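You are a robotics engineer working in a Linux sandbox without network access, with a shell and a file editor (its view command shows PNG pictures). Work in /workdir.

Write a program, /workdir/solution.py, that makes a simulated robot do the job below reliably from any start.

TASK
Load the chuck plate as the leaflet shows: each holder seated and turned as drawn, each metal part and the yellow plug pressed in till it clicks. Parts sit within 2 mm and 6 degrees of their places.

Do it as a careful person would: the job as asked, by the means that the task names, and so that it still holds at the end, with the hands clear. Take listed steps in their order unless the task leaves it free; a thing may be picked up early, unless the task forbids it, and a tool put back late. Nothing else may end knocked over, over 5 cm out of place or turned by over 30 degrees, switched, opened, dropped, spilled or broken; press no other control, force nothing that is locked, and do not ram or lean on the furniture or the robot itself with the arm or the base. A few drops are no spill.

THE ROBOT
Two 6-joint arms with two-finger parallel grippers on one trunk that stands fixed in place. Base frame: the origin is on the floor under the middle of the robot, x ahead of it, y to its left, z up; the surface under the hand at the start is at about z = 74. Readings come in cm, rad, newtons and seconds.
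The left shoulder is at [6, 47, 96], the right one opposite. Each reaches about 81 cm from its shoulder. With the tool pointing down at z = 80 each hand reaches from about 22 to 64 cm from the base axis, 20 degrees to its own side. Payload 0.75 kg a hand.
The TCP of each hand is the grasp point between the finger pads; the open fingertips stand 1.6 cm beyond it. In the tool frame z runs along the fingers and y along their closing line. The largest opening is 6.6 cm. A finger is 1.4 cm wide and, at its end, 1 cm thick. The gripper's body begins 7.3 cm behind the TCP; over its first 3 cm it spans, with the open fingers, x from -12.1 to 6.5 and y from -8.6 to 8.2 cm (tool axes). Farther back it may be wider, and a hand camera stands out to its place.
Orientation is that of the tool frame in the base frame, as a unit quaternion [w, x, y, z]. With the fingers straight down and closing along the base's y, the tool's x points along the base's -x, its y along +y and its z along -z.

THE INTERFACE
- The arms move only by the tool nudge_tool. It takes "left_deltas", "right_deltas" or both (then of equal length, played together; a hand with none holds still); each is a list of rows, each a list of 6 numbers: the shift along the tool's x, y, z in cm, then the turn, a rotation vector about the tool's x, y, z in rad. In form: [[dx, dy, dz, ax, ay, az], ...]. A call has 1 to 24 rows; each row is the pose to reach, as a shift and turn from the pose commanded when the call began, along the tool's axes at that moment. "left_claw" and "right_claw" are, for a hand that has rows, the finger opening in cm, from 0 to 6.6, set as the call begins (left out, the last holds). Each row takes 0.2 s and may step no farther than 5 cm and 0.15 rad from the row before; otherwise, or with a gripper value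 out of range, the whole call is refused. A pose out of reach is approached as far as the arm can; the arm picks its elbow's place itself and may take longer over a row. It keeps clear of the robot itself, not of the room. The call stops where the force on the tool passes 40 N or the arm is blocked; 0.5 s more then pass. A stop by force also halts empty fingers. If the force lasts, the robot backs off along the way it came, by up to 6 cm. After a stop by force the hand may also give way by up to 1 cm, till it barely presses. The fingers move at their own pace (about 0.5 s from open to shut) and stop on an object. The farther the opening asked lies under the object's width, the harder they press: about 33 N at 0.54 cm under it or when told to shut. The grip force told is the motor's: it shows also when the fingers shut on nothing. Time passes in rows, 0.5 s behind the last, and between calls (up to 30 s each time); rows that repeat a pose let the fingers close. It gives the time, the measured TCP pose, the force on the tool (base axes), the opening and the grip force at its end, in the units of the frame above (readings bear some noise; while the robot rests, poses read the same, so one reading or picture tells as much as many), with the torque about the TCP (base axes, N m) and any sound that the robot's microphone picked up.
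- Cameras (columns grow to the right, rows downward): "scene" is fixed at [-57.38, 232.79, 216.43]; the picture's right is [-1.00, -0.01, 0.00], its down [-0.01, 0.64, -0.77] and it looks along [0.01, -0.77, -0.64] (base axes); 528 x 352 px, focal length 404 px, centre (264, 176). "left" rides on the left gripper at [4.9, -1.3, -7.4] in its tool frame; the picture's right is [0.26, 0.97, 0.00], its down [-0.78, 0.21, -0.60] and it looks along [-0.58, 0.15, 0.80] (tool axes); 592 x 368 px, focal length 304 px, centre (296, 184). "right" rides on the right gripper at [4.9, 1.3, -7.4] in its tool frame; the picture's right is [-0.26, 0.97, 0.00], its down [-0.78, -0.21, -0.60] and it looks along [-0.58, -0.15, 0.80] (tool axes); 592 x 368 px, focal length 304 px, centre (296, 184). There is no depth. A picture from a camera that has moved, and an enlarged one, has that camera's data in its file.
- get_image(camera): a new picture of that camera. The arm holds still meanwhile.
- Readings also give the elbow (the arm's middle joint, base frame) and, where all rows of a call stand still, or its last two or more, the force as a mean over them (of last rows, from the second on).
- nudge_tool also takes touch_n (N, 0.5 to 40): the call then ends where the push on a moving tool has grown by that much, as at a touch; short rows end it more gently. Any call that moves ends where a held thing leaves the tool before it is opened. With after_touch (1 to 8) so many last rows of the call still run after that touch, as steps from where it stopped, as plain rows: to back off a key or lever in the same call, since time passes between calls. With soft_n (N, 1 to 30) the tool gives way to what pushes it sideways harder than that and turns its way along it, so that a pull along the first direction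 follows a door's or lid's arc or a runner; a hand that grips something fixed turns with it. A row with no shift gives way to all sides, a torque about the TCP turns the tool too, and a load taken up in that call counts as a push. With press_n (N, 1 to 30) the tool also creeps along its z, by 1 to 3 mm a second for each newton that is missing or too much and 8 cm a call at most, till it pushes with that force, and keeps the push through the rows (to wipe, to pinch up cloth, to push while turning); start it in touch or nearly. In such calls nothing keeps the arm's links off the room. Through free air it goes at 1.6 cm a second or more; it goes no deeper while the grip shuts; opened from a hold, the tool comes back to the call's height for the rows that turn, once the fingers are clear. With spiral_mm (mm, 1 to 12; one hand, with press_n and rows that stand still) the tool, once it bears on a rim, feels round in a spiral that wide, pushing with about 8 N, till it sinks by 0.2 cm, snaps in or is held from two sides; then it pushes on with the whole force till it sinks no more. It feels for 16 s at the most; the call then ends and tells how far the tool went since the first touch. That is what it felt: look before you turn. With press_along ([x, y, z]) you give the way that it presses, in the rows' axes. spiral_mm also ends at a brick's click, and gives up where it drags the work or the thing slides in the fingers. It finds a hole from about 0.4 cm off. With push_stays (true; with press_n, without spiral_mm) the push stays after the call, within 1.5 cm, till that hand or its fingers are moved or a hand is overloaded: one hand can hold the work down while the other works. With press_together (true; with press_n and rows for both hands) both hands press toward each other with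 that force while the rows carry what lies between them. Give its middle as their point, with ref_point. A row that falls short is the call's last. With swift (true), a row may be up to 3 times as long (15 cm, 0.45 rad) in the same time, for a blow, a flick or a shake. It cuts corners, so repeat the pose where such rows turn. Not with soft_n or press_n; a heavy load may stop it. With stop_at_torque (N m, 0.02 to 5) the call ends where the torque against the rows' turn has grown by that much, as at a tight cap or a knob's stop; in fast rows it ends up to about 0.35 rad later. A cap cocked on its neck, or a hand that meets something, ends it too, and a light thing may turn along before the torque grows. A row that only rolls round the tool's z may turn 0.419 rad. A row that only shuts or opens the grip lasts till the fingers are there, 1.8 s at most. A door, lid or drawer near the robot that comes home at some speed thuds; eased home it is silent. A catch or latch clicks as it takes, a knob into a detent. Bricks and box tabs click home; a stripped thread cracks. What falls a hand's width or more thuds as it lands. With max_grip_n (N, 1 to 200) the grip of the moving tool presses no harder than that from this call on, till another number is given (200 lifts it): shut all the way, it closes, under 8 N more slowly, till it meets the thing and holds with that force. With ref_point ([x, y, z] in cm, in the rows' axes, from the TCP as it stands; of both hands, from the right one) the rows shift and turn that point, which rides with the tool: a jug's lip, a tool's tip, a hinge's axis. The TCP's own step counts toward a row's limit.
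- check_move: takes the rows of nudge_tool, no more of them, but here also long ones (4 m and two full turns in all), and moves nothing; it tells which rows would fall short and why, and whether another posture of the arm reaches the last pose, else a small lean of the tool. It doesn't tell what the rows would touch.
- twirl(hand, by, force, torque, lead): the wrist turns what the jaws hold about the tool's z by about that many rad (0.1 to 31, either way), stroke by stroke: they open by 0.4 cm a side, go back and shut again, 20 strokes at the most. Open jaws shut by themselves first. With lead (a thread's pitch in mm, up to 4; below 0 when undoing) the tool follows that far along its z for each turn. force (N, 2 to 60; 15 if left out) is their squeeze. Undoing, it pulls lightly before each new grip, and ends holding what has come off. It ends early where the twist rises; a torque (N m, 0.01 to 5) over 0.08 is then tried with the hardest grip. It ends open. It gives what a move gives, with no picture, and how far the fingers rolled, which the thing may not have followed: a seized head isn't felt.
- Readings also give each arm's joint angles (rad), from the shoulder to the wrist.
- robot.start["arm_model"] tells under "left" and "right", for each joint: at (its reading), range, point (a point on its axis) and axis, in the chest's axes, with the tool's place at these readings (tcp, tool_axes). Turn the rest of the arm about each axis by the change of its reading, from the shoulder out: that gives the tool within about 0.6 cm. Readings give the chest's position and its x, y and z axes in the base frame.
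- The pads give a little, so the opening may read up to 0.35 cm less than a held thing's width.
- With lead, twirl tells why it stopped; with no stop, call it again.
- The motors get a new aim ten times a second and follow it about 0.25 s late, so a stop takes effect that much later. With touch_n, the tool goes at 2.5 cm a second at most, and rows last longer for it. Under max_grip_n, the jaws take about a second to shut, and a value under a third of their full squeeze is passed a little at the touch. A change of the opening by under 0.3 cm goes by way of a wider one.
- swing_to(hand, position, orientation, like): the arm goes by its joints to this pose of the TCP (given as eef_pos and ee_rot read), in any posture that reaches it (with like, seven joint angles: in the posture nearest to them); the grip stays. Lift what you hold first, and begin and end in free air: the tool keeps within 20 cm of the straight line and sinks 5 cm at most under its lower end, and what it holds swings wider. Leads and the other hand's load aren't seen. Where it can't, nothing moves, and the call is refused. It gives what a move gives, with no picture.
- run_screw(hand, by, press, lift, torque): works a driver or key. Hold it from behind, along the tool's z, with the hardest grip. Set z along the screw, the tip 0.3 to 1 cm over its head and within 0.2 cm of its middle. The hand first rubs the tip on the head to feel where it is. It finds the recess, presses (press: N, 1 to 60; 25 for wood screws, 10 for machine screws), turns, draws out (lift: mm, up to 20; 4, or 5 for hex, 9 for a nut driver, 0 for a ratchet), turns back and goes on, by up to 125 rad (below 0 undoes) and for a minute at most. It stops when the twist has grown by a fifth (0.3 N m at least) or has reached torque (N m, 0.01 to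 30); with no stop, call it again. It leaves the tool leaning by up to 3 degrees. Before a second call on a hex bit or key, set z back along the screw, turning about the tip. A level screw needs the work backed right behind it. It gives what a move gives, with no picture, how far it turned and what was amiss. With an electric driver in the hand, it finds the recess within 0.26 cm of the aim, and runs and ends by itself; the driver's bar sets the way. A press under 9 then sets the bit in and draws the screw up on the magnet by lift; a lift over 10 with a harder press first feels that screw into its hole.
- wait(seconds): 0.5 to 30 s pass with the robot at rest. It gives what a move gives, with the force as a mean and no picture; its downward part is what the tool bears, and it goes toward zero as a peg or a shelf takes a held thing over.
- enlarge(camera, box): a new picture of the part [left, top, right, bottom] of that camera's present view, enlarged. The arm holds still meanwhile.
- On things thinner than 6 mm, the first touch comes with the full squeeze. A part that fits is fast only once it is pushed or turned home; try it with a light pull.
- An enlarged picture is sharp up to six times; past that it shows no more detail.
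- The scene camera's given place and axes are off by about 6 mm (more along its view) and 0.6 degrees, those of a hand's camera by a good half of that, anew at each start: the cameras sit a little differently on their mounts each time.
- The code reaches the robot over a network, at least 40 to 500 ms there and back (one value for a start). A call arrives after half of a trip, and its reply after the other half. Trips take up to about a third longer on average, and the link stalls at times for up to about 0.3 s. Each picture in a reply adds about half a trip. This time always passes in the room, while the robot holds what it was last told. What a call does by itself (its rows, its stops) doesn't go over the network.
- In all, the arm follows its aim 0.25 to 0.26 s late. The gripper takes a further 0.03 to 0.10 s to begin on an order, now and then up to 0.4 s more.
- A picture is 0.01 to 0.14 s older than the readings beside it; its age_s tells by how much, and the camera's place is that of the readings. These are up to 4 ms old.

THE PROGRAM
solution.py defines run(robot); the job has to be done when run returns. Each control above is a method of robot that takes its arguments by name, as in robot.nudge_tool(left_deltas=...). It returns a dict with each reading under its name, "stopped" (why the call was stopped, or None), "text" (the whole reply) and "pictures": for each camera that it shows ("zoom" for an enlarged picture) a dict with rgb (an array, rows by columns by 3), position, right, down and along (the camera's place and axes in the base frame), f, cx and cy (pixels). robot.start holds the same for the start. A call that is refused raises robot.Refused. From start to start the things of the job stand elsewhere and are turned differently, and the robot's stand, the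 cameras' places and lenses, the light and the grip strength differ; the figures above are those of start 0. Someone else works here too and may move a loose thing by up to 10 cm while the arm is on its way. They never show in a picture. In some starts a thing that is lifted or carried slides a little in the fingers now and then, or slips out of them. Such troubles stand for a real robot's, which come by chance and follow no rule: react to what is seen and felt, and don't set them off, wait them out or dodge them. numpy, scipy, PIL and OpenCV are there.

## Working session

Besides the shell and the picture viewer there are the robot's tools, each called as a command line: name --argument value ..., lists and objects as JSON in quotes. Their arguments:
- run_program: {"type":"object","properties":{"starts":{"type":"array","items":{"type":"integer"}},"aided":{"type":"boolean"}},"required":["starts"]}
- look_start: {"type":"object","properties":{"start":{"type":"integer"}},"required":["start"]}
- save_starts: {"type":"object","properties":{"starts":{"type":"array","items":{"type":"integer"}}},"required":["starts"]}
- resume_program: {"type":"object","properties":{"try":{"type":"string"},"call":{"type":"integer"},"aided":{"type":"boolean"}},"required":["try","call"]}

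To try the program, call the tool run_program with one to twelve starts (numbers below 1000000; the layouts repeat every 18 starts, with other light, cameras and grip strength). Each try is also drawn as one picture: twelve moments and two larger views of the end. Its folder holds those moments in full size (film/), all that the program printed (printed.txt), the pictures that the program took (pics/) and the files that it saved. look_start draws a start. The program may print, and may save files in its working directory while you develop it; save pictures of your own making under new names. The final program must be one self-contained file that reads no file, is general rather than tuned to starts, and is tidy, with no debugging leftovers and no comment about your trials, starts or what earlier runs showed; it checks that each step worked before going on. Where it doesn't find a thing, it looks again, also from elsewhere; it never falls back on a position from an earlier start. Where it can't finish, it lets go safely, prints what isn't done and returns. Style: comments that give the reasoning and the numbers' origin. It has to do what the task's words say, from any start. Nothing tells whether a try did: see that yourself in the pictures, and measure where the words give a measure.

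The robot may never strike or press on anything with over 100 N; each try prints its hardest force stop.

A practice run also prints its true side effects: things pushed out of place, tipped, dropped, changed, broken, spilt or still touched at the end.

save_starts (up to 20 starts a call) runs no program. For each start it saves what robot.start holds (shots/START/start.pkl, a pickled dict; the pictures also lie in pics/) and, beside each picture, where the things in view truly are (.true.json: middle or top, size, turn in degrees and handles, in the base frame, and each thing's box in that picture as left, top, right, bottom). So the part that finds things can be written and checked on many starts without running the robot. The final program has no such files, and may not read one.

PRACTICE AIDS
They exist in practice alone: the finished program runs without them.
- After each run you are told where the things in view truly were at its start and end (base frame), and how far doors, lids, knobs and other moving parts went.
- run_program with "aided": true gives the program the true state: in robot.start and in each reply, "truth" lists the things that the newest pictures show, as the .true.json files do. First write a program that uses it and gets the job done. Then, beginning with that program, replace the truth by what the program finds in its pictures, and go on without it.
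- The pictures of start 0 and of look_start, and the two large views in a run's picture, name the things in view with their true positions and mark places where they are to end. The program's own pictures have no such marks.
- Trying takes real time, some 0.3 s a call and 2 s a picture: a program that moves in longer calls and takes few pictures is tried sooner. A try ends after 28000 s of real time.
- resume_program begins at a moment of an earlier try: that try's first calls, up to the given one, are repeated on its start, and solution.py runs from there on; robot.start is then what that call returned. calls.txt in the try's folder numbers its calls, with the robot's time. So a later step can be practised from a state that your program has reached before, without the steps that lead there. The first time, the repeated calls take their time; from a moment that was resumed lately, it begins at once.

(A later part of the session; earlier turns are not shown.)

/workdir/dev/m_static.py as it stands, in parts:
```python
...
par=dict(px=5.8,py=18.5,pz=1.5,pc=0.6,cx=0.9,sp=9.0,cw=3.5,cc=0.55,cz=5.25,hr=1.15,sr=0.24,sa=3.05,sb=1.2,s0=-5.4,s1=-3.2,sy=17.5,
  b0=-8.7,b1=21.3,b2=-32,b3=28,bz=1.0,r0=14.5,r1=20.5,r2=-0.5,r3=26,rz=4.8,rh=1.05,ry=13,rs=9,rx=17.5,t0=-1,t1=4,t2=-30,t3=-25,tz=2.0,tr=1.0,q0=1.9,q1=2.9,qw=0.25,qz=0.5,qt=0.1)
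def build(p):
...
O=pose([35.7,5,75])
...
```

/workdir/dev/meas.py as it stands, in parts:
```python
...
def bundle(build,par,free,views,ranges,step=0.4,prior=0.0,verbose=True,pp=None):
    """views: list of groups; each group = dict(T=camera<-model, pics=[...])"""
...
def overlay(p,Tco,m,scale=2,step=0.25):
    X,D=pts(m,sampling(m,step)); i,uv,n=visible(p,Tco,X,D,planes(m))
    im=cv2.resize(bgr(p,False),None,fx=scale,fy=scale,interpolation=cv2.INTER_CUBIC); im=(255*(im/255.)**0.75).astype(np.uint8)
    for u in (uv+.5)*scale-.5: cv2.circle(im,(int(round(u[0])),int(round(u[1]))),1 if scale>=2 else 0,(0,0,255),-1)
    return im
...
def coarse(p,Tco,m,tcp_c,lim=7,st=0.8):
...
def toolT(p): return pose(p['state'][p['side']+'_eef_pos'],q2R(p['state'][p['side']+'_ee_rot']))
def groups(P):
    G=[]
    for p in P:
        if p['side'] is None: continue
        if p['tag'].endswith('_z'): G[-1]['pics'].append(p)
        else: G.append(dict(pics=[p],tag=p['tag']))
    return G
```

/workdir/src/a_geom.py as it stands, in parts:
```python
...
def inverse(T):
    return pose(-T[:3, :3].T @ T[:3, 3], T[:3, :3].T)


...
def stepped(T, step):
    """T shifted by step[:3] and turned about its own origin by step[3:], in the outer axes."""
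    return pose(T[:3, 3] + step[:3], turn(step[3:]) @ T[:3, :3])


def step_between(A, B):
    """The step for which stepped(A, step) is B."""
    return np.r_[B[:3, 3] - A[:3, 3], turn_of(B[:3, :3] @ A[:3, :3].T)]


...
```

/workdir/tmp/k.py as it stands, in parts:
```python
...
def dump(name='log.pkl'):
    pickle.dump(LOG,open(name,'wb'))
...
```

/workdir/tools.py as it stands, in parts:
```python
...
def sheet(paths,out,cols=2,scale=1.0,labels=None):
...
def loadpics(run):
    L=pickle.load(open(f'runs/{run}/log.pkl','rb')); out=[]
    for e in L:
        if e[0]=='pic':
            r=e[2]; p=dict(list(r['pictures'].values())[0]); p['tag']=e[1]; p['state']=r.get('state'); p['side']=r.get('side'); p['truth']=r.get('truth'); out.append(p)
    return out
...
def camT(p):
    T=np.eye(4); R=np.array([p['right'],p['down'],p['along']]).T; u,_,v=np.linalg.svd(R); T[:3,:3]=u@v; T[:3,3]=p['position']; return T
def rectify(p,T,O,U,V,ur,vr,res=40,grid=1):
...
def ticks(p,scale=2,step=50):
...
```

View /workdir/tmp/a.png

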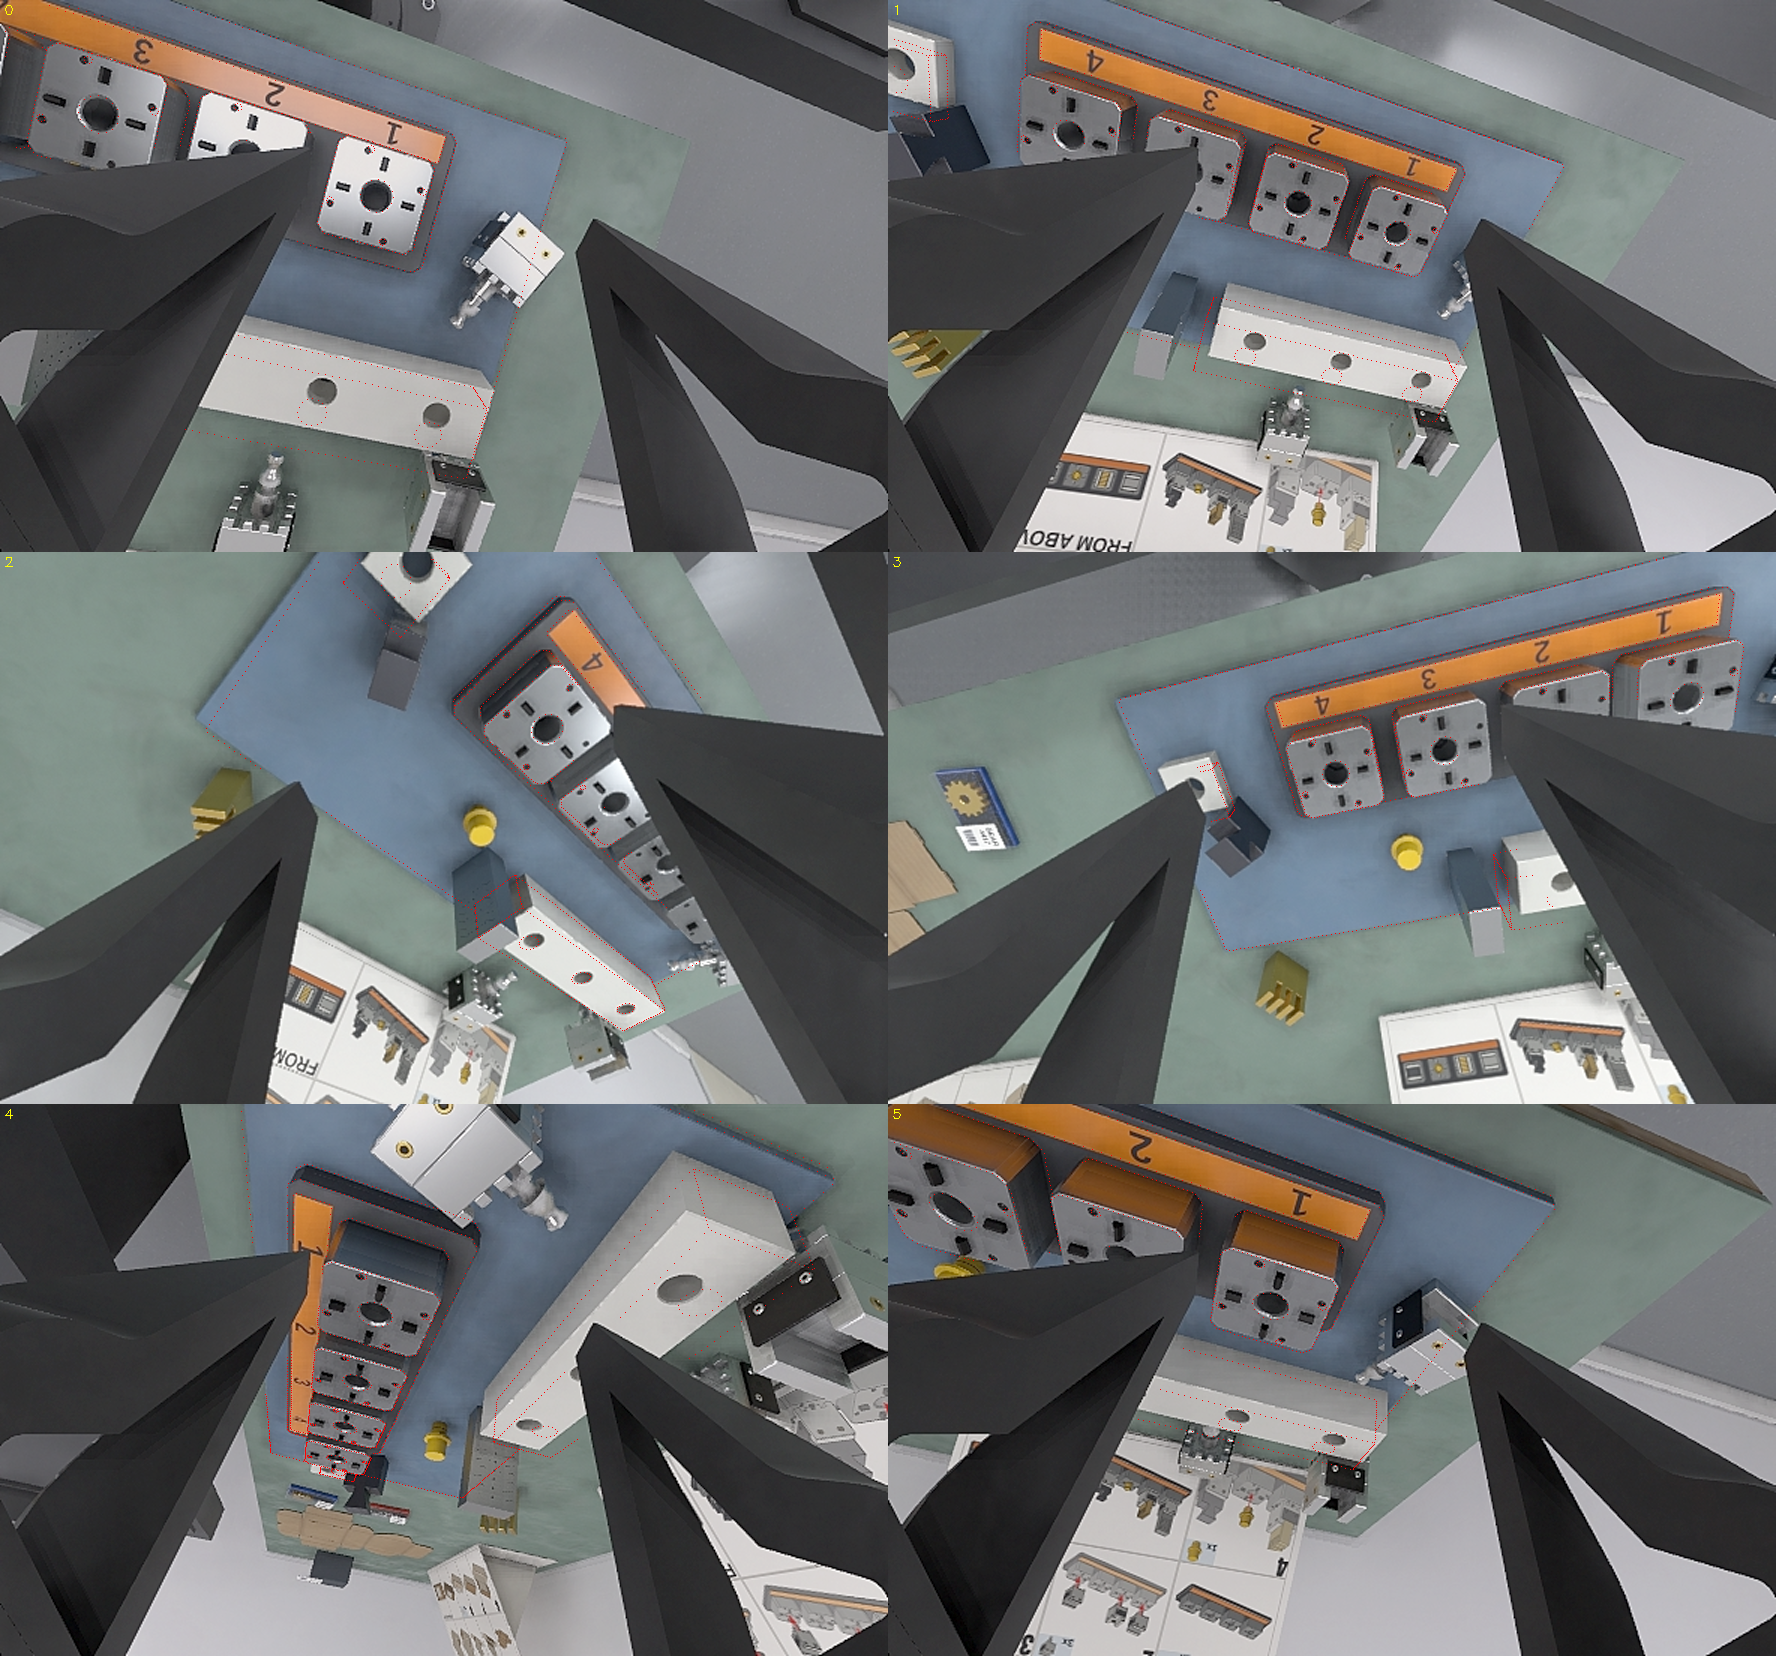

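```bash
cd /workdir; cat > dev/m_static2.py <<'EOF'
from m_static import *
par.update(r0=13.3,r1=19.3,r2=1.0,r3=27,ry=14,rx=16.3,t0=-2,t1=2.6,t2=-30.3,t3=-25.7)
G=[g for g in groups(loadpics('005_start0')+loadpics('004_start0')) if g['tag'].startswith(('wide','chuck','punch','h_ly','slit','plug','h_up'))]
m=build(par)
def init():
  m=build(par)
  for g in G:
    p=g['pics'][0]; Tc=camT(p); T=toolT(p); e=np.array([0.3,0.1,0.3,0,1*DEG,3*DEG]) if p['side']=='left' else np.array([0.2,-0.2,0,0.5*DEG,.7*DEG,.6*DEG])
    g['T']=coarse(p,inverse(stepped(T,e)@inverse(T)@Tc)@O,m,(inverse(Tc)@T)[:3,3],2.4,0.4)
free=[k for k in par if k[0]!='q' and k not in ('px','py','b0','b1','b2','b3','bz')]
init(); bundle(build,par,[],G,[6,4]); bundle(build,par,free,G,[8,8,6,6,4,4,3,3])
init(); bundle(build,par,[],G,[6,4,4]); bundle(build,par,free,G,[3,3,2,2,2,2])
for g in G:
    p=g['pics'][0]; true=O@inverse(g['T'])@inverse(camT(p))@toolT(p); s=step_between(toolT(p),true)
    print(g['tag'],g['res'][0],round(g['res'][1],2),s[:3],s[3:]/DEG, toolT(p)[:3,:3].T@s[:3],toolT(p)[:3,:3].T@s[3:]/DEG)
pickle.dump(({g['tag']:g['T'] for g in G},par),open('tmp/T.pkl','wb'))
m=build(par)
sheet([overlay(g['pics'][-1],g['T'],m,1.5) for g in G if g['tag'] in ('wide_8_0_10','punch_160_50','chuck_0_85','wide_-20_60.0_0','chuck_0_45','chuck_-90_40')],'tmp/a.png',2)
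EOF
time python3 dev/m_static2.py
```

```text
pz=1.551(0.006) pc=0.567(0.010) cx=0.808(0.003) sp=9.008(0.002) cw=3.462(0.002) cc=0.474(0.008) cz=5.202(0.006) hr=1.005(0.004) sr=0.240(0.002) sa=2.909(0.003) sb=1.358(0.003) s0=-5.440(0.005) s1=-3.219(0.005) sy=17.521(0.008) r0=12.832(0.005) r1=18.847(0.006) r2=0.484(0.009) r3=26.558(0.005) rz=4.737(0.006) rh=1.063(0.003) ry=13.529(0.008) rs=9.024(0.008) rx=15.843(0.007) t0=-2.224(0.008) t1=2.811(0.008) t2=-29.556(0.006) t3=-25.889(0.010) tz=2.115(0.010) tr=0.716(0.010)

pz=1.553(0.006) pc=0.566(0.011) cx=0.803(0.004) sp=9.007(0.002) cw=3.465(0.002) cc=0.478(0.008) cz=5.204(0.006) hr=0.989(0.004) sr=0.240(0.002) sa=2.908(0.003) sb=1.357(0.003) s0=-5.440(0.005) s1=-3.220(0.006) sy=17.517(0.008) r0=12.832(0.005) r1=18.854(0.006) r2=0.477(0.010) r3=26.559(0.006) rz=4.736(0.006) rh=1.062(0.004) ry=13.527(0.009) rs=9.026(0.009) rx=15.844(0.007) t0=-2.229(0.009) t1=2.799(0.008) t2=-29.558(0.006) t3=-25.963(0.009) tz=2.122(0.010) tr=0.664(0.011)
wide_35_0_10 524 0.15 [-0.057 -0.139  0.808] [0.979 0.142 3.795] [ 0.195 -0.143 -0.786] [-0.305  0.129 -3.907]
wide_35_0_30 418 0.29 [-0.081 -0.268  0.766] [ 2.479 -0.251  3.342] [ 0.45  -0.271 -0.623] [-0.491 -0.263 -4.132]
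wide_35_-60.0_0 500 0.14 [-0.322  0.236  0.634] [0.044 0.126 3.903] [ 0.365 -0.166 -0.633] [ 0.081  0.06  -3.904]
wide_20_0_10 790 0.18 [-0.047 -0.25   0.735] [0.963 0.076 3.823] [ 0.172 -0.252 -0.715] [-0.293  0.069 -3.932]
wide_20_0_30 615 0.37 [-0.117 -0.186  0.675] [ 2.232 -0.424  3.288] [ 0.439 -0.185 -0.526] [-0.294 -0.429 -3.963]
wide_20_-60.0_0 648 0.23 [-0.328  0.229  0.631] [-0.131  0.03   3.949] [ 0.371 -0.172 -0.625] [ 0.144 -0.136 -3.947]
wide_8_0_10 1074 0.18 [-0.073 -0.151  0.715] [ 0.661 -0.01   3.82 ] [ 0.191 -0.149 -0.693] [-0.02  -0.002 -3.876]
wide_8_-60.0_0 569 0.2 [-0.403  0.257  0.598] [-0.304 -0.169  3.827] [ 0.427 -0.22  -0.596] [ 0.024 -0.349 -3.826]
wide_-35_0_10 310 0.28 [-0.293 -0.059  0.185] [0.26  0.555 0.657] [ 0.32  -0.057 -0.134] [-0.149  0.557 -0.69 ]
wide_-35_0_30 215 0.47 [-0.386 -0.212  0.067] [0.881 0.175 0.616] [ 0.369 -0.214  0.131] [-0.463  0.185 -0.969]
wide_-35_60.0_0 523 0.25 [ 0.023 -0.214 -0.272] [0.879 0.295 0.612] [ 0.172 -0.132  0.27 ] [-0.7   -0.599 -0.621]
wide_-20_0_10 564 0.23 [-0.274 -0.24  -0.137] [0.37  0.66  0.745] [ 0.248 -0.24   0.179] [-0.244  0.664 -0.792]
wide_-20_0_30 410 0.3 [-0.397 -0.413 -0.041] [1.132 0.299 0.792] [ 0.322 -0.416  0.229] [-0.587  0.312 -1.248]
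wide_-20_60.0_0 636 0.18 [ 0.064 -0.248 -0.345] [0.7   0.594 0.665] [ 0.179 -0.184  0.345] [-0.86  -0.299 -0.676]
wide_-5_0_10 864 0.24 [-0.172 -0.366 -0.143] [0.238 0.821 1.025] [ 0.145 -0.366  0.171] [-0.061  0.819 -1.052]
wide_-5_60.0_0 671 0.22 [ 0.124 -0.349 -0.265] [0.465 0.752 0.937] [ 0.24  -0.282  0.265] [-0.882 -0.025 -0.939]
h_up_0_45 150 0.1 [-0.338 -0.062  0.375] [-1.162 -0.312  3.479] [ 0.221 -0.063 -0.454] [ 0.154 -0.33  -3.663]
h_up_-60_45 257 0.61 [0.105 0.144 0.602] [0.107 1.953 2.492] [-0.109  0.161 -0.597] [ 0.83   1.061 -2.867]
h_up_-90_45 556 0.28 [-0.167  0.467  0.355] [0.135 1.568 3.558] [ 0.339 -0.167 -0.479] [ 0.414  0.114 -3.867]
h_up_60_50 160 0.17 [ 0.07  -0.278  0.505] [-0.173 -0.729  3.751] [ 0.099 -0.191 -0.539] [-0.051 -0.15  -3.821]
h_ly_0_45 457 0.21 [-0.358 -0.137  0.514] [-1.218 -0.08   3.669] [ 0.192 -0.136 -0.596] [ 0.084 -0.089 -3.865]
h_ly_-90_45 1228 0.34 [-0.169  0.508  0.557] [0.215 1.534 3.41 ] [ 0.315 -0.17  -0.685] [ 0.422  0.207 -3.715]
h_ly_-150_50 1092 0.36 [0.229 0.469 0.445] [0.932 0.861 3.636] [ 0.326 -0.288 -0.531] [ 0.411 -0.256 -3.821]
h_ly_90_60 294 0.39 [ 0.301 -0.109  0.667] [-0.06  -0.008  3.905] [ 0.081 -0.293 -0.675] [-0.152  0.11  -3.901]
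h_ly_0_85 299 0.24 [-0.014 -0.048  0.603] [ 1.371 -0.084  3.375] [ 0.25  -0.047 -0.55 ] [ 0.061 -0.087 -3.642]
chuck_0_85 654 0.27 [-0.086 -0.126  0.578] [ 1.425 -0.308  3.449] [ 0.305 -0.125 -0.498] [ 0.039 -0.291 -3.733]
chuck_-90_40 1576 0.29 [-0.197  0.478  0.419] [0.042 1.707 3.264] [ 0.286 -0.206 -0.565] [ 0.354 -0.016 -3.667]
chuck_0_45 957 0.28 [-0.382 -0.269  0.539] [-1.152 -0.139  3.722] [ 0.206 -0.266 -0.629] [ 0.004 -0.123 -3.897]
punch_0_45 387 0.27 [-0.02 -0.41 -0.5 ] [-0.159  0.434  0.011] [ 0.164 -0.41   0.473] [ 0.149  0.434 -0.056]
punch_24_40 514 0.36 [ 0.099 -0.351 -0.487] [-0.033  0.259  0.053] [ 0.229 -0.36   0.435] [-0.089  0.25  -0.022]
punch_114_40 1269 0.36 [ 0.438  0.11  -0.215] [1.263 0.14  0.613] [ 0.152 -0.445  0.17 ] [ 0.122 -1.211 -0.714]
punch_160_50 706 0.29 [ 0.271  0.183 -0.302] [1.024 0.921 0.959] [ 0.251 -0.263  0.256] [ 0.417 -1.229 -1.063]
punch_-66_60 271 0.44 [-0.41  -0.214 -0.407] [0.349 0.547 0.58 ] [-0.013 -0.454  0.416] [ 0.336  0.53  -0.603]
punch_30_85 335 0.26 [-0.27  -0.452 -0.269] [1.151 0.356 0.633] [ 0.32  -0.258  0.426] [-0.839 -0.263 -1.039]
plug_90_40 638 0.32 [ 0.46  -0.041 -0.252] [1.003 0.356 0.532] [ 0.126 -0.466  0.21 ] [-0.536 -0.989 -0.386]
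slit_0_45 337 0.22 [ 0.023 -0.381 -0.509] [-0.215  0.524  0.428] [ 0.13  -0.382  0.493] [ 0.077  0.526 -0.47 ]
slit_45_40 325 0.31 [ 0.245 -0.256 -0.334] [0.195 0.19  0.22 ] [ 0.126 -0.353  0.311] [-0.334 -0.003 -0.107]
slit_90_40 596 0.4 [ 0.325 -0.005 -0.129] [0.828 0.012 0.736] [ 0.052 -0.325  0.118] [-0.29  -0.826 -0.678]
real	0m53.645s
user	0m56.352s
sys	0m3.126s
```

View /workdir/tmp/a.png

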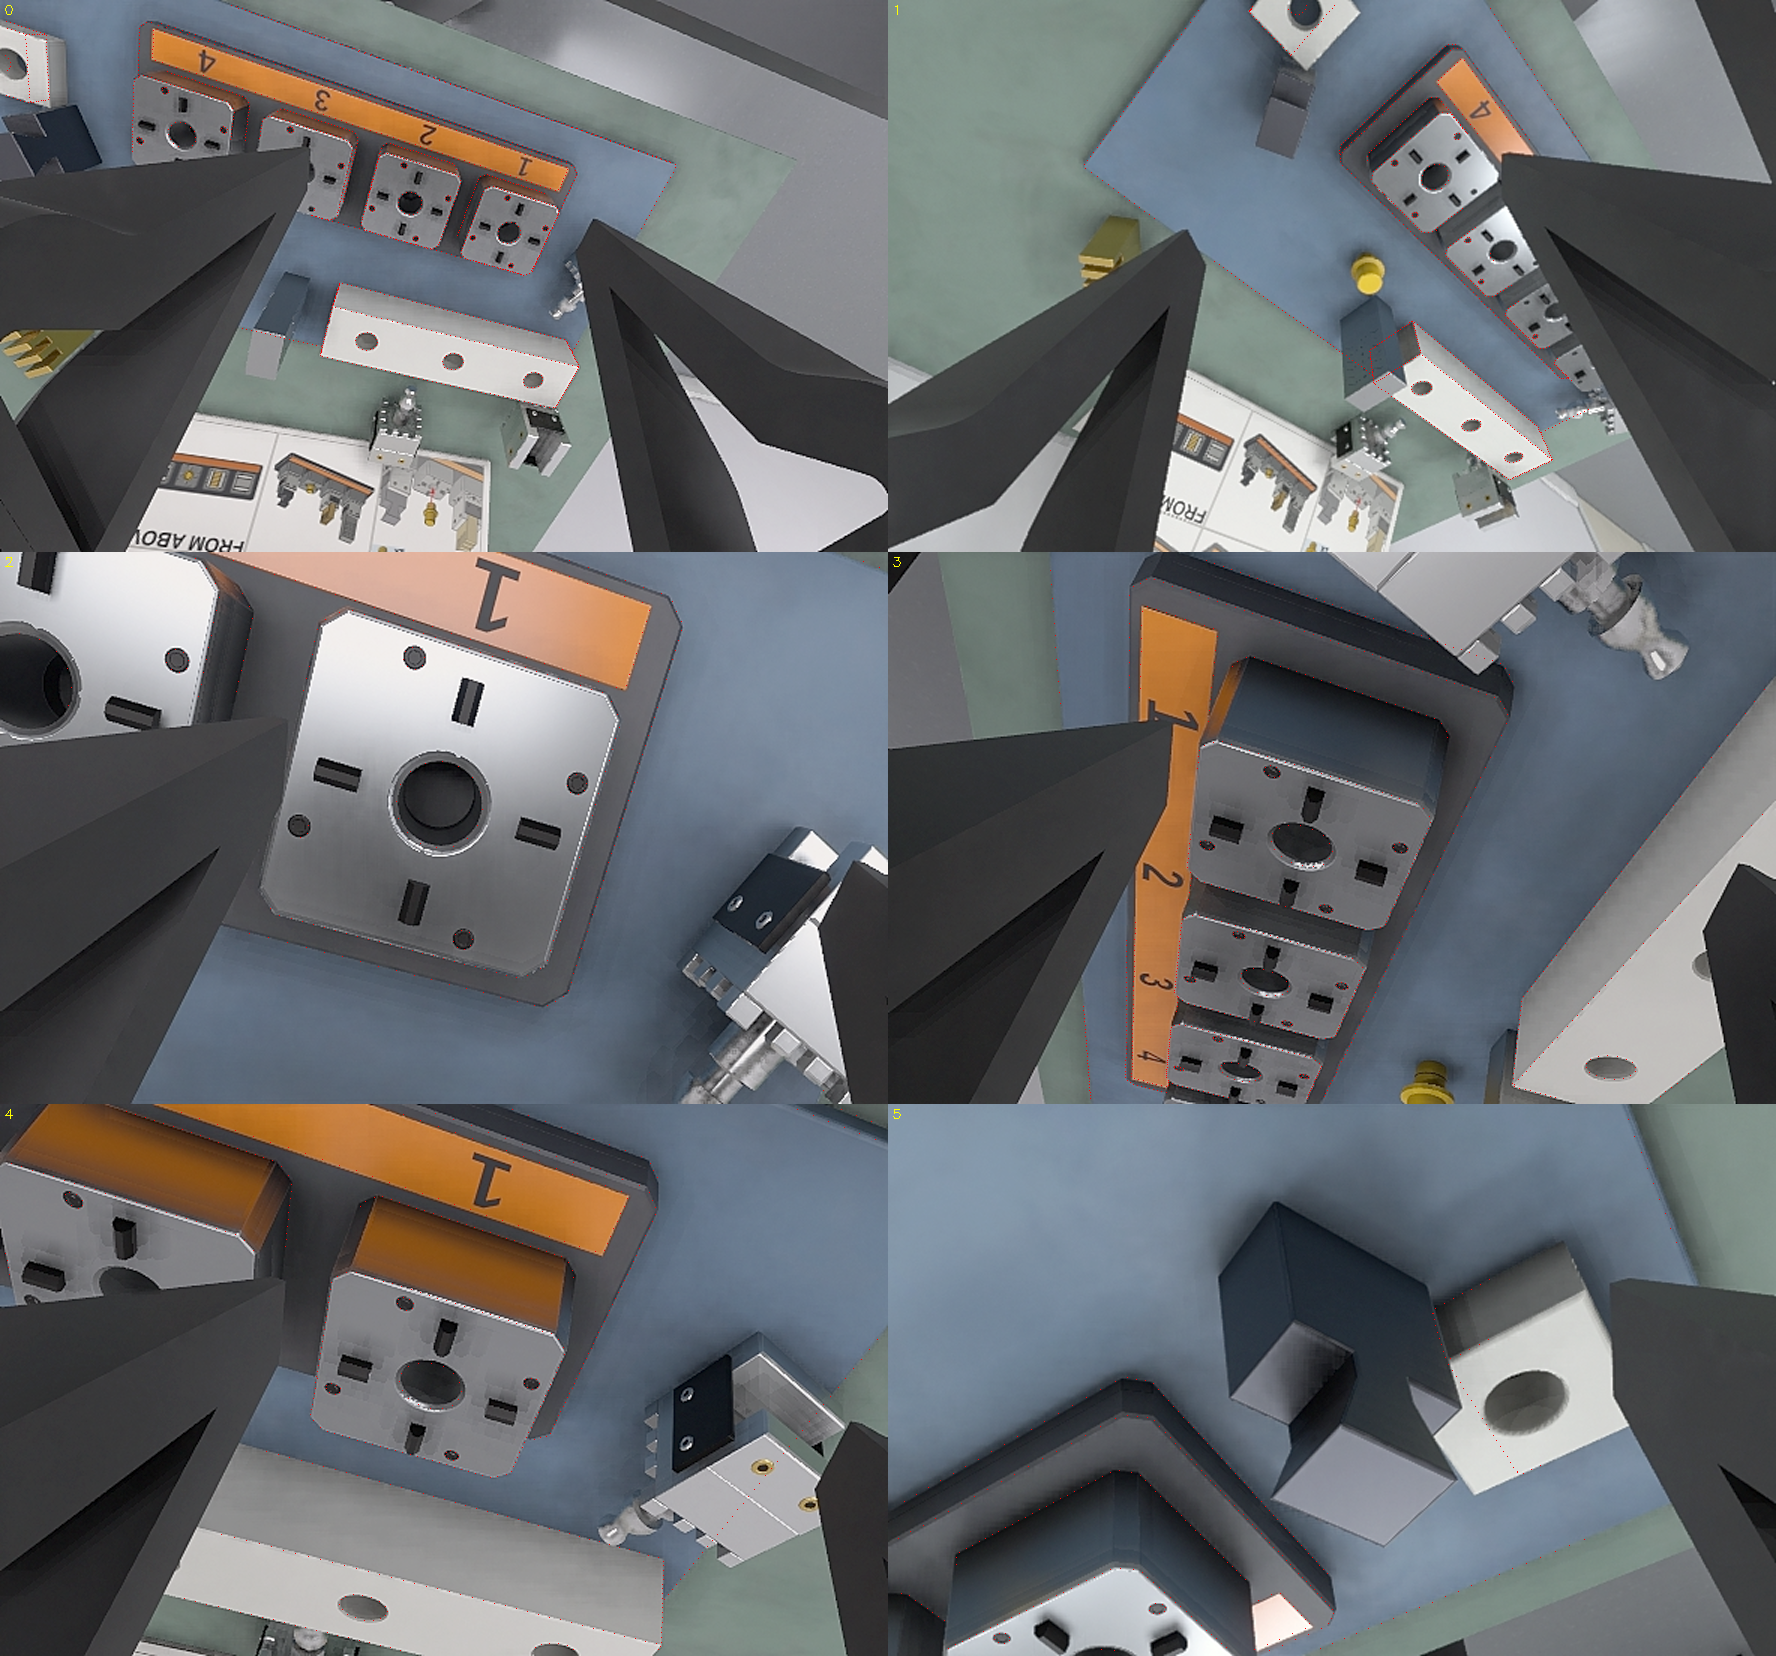

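```bash
cd /workdir; cat > tmp/r.py <<'EOF'
import sys; sys.path.insert(0,'dev')
from m_static import *
TT,par=pickle.load(open('tmp/T.pkl','rb'))
P={p['tag']:p for p in loadpics('004_start0')}
def cam(t): return O@inverse(TT[t.replace('_z','')])
def rec(t,*a,**k): return rectify(P[t],cam(t),*a,**k)
# lying holder: axis direction
a=np.radians(-32)
ax=np.array([np.cos(a),np.sin(a),0]); sd=np.cross(EZ,ax)
ims=[rec('h_ly_0_85_z',[40,29.3,80],ax,-sd,(-6,6),(-4,4),70),rec('h_ly_0_85_z',[40,29.3,77.5],ax,-sd,(-6,6),(-4,4),70),
 rec('h_ly_-90_45_z',np.array([40,29.3,77.5])+2.8*sd,-ax,-EZ,(-6,6),(-4,4),70),rec('h_ly_0_45_z',np.array([40,29.3,77.5])-5*ax,-sd,-EZ,(-6,6),(-4,4),70),
 rec('h_ly_-150_50_z',np.array([40,29.3,77.5])+0.3*ax,sd,-EZ,(-6,6),(-4,4),70), rec('h_ly_90_60_z',[40,29.3,80],ax,-sd,(-6,6),(-4,4),70)]
sheet(ims,'tmp/a.png',2)
EOF
python3 tmp/r.py
```

```text
(no output)
```

View /workdir/tmp/a.png

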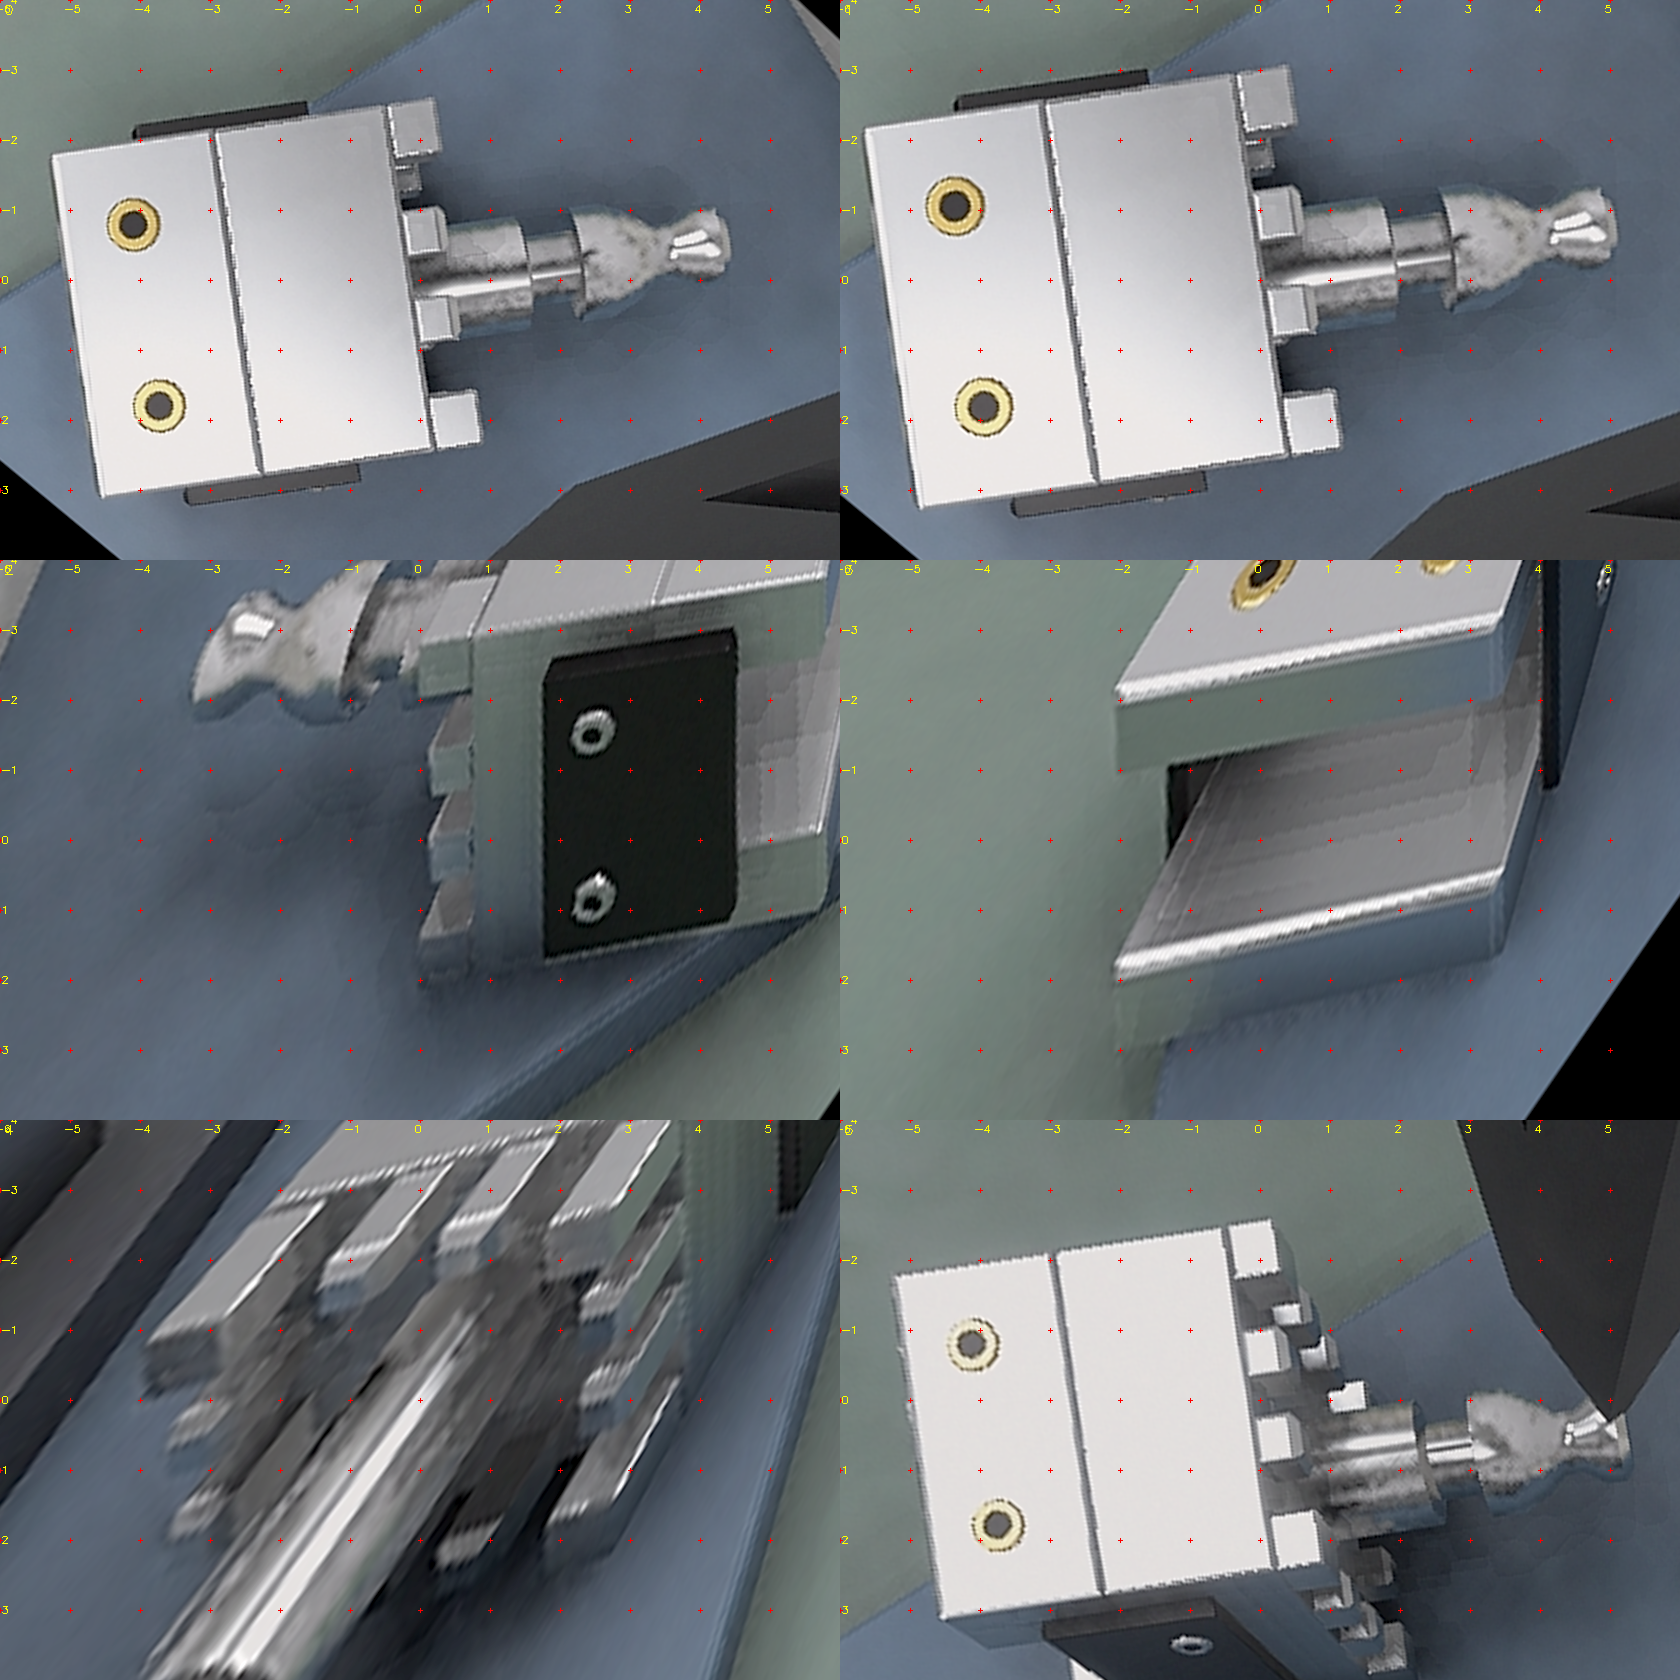

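```bash
cd /workdir; sed -i 's/np.radians(-32)/np.radians(-23.6)/' tmp/r.py; python3 - <<'EOF'
s=open('tmp/r.py').read()
s=s.replace("rec('h_ly_-150_50_z',np.array([40,29.3,77.5])+0.3*ax,sd,-EZ,(-6,6),(-4,4),70), rec('h_ly_90_60_z',[40,29.3,80],ax,-sd,(-6,6),(-4,4),70)]",
"""]
def fr(c,yaw):
    y=np.radians(yaw); return np.array(c),np.array([np.cos(y),np.sin(y),0]),np.array([-np.sin(y),np.cos(y),0])
c,x,y=fr([41,-19,78.8],114)
ims.append(rec('punch_114_40_z',c-1.3*x,-y,-EZ,(-6,6),(-4.5,4.5),65))
c,x,y=fr([46.7,-3.9,77],90)
ims.append(rec('plug_90_40_z',c,-y,-EZ,(-4,4),(-3,3),100))
c,x,y=fr([51.3,1.2,80.1],89)
ims.append(rec('slit_90_40_z',c-1.3*x,-y,-EZ,(-8,8),(-6,6),50))
c,x,y=fr([61.3,-20.7,77.3],-55)
ims.append(rectify(P['comb_0_45_z'],camT(P['comb_0_45_z']),c-1.3*x,-y,-EZ,(-6,6),(-4.5,4.5),65))
""")
open('tmp/r.py','w').write(s)
EOF
python3 tmp/r.py
```

```text
(no output)
```

View /workdir/tmp/a.png

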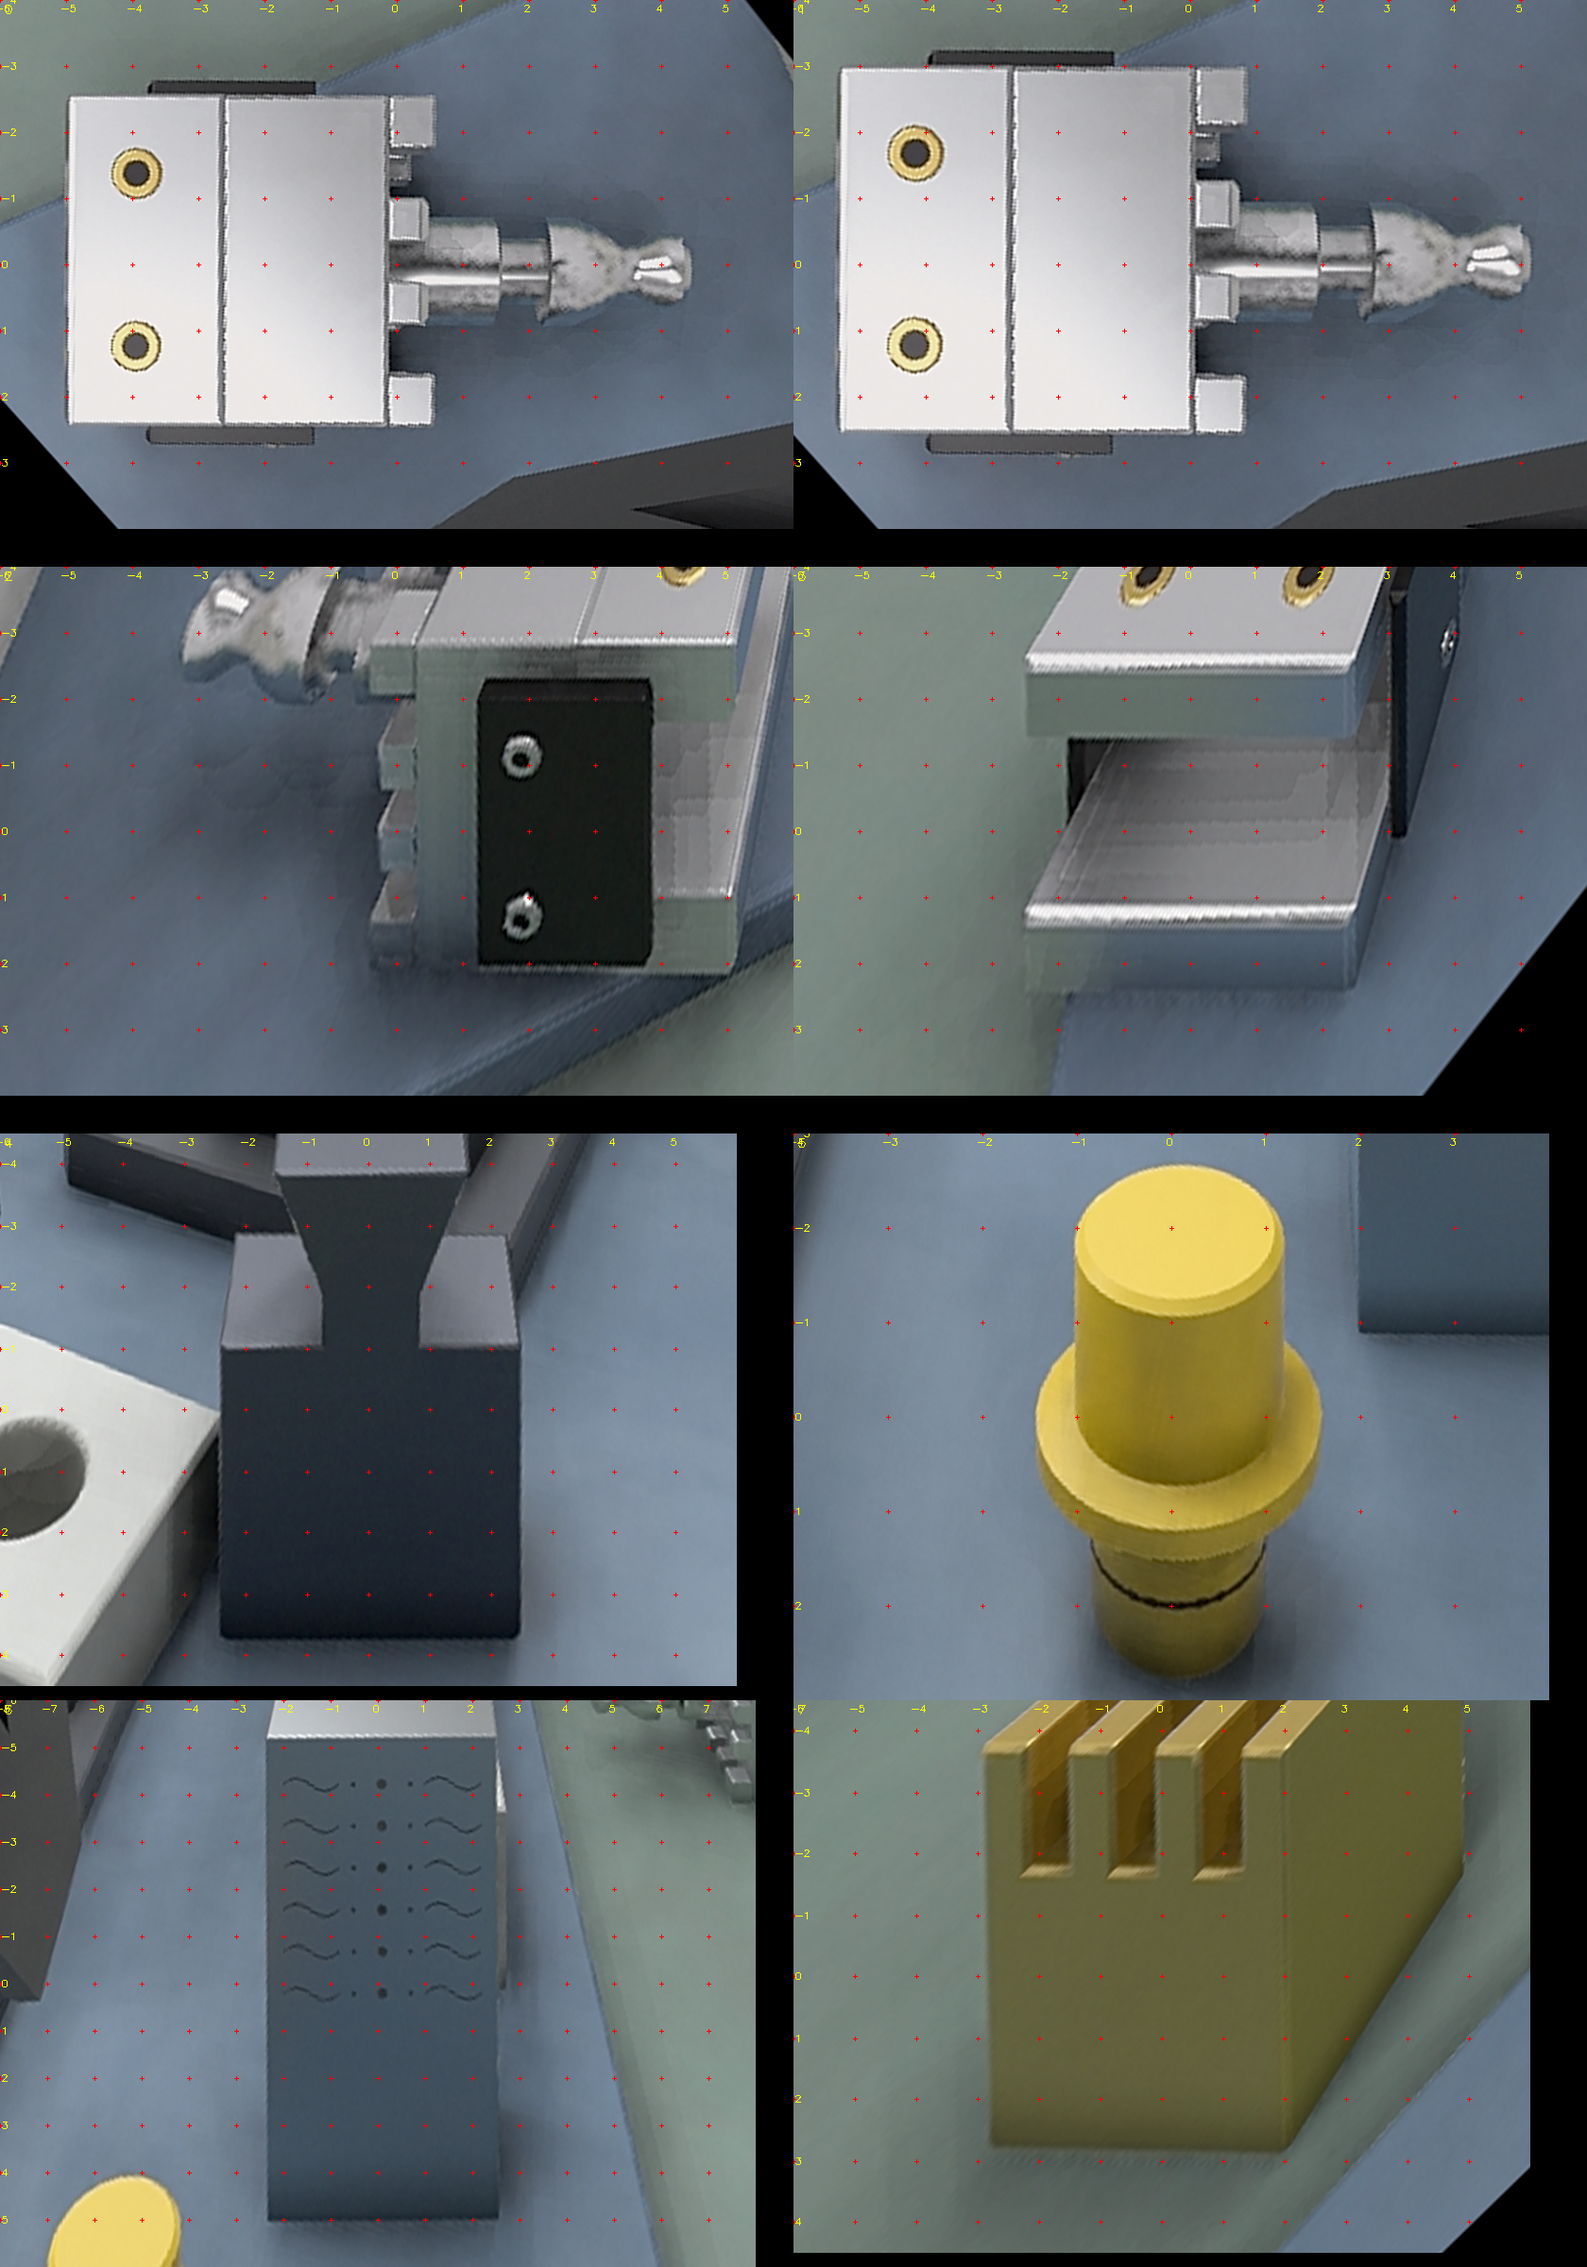

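```bash
cd /workdir; cat > tmp/r.py <<'EOF'
import sys; sys.path.insert(0,'dev')
from meas import *
P={p['tag']:p for p in loadpics('005_start0')}
def boost(p):
    q=dict(p); q['rgb']=(255*np.clip(p['rgb']/110.,0,1)).astype(np.uint8); return q
sheet([ticks(boost(P['wide_35_0_30']),3),ticks(boost(P['self_3.5']),3)],'tmp/a.png',1)
EOF
python3 tmp/r.py
```

```text
(no output)
```

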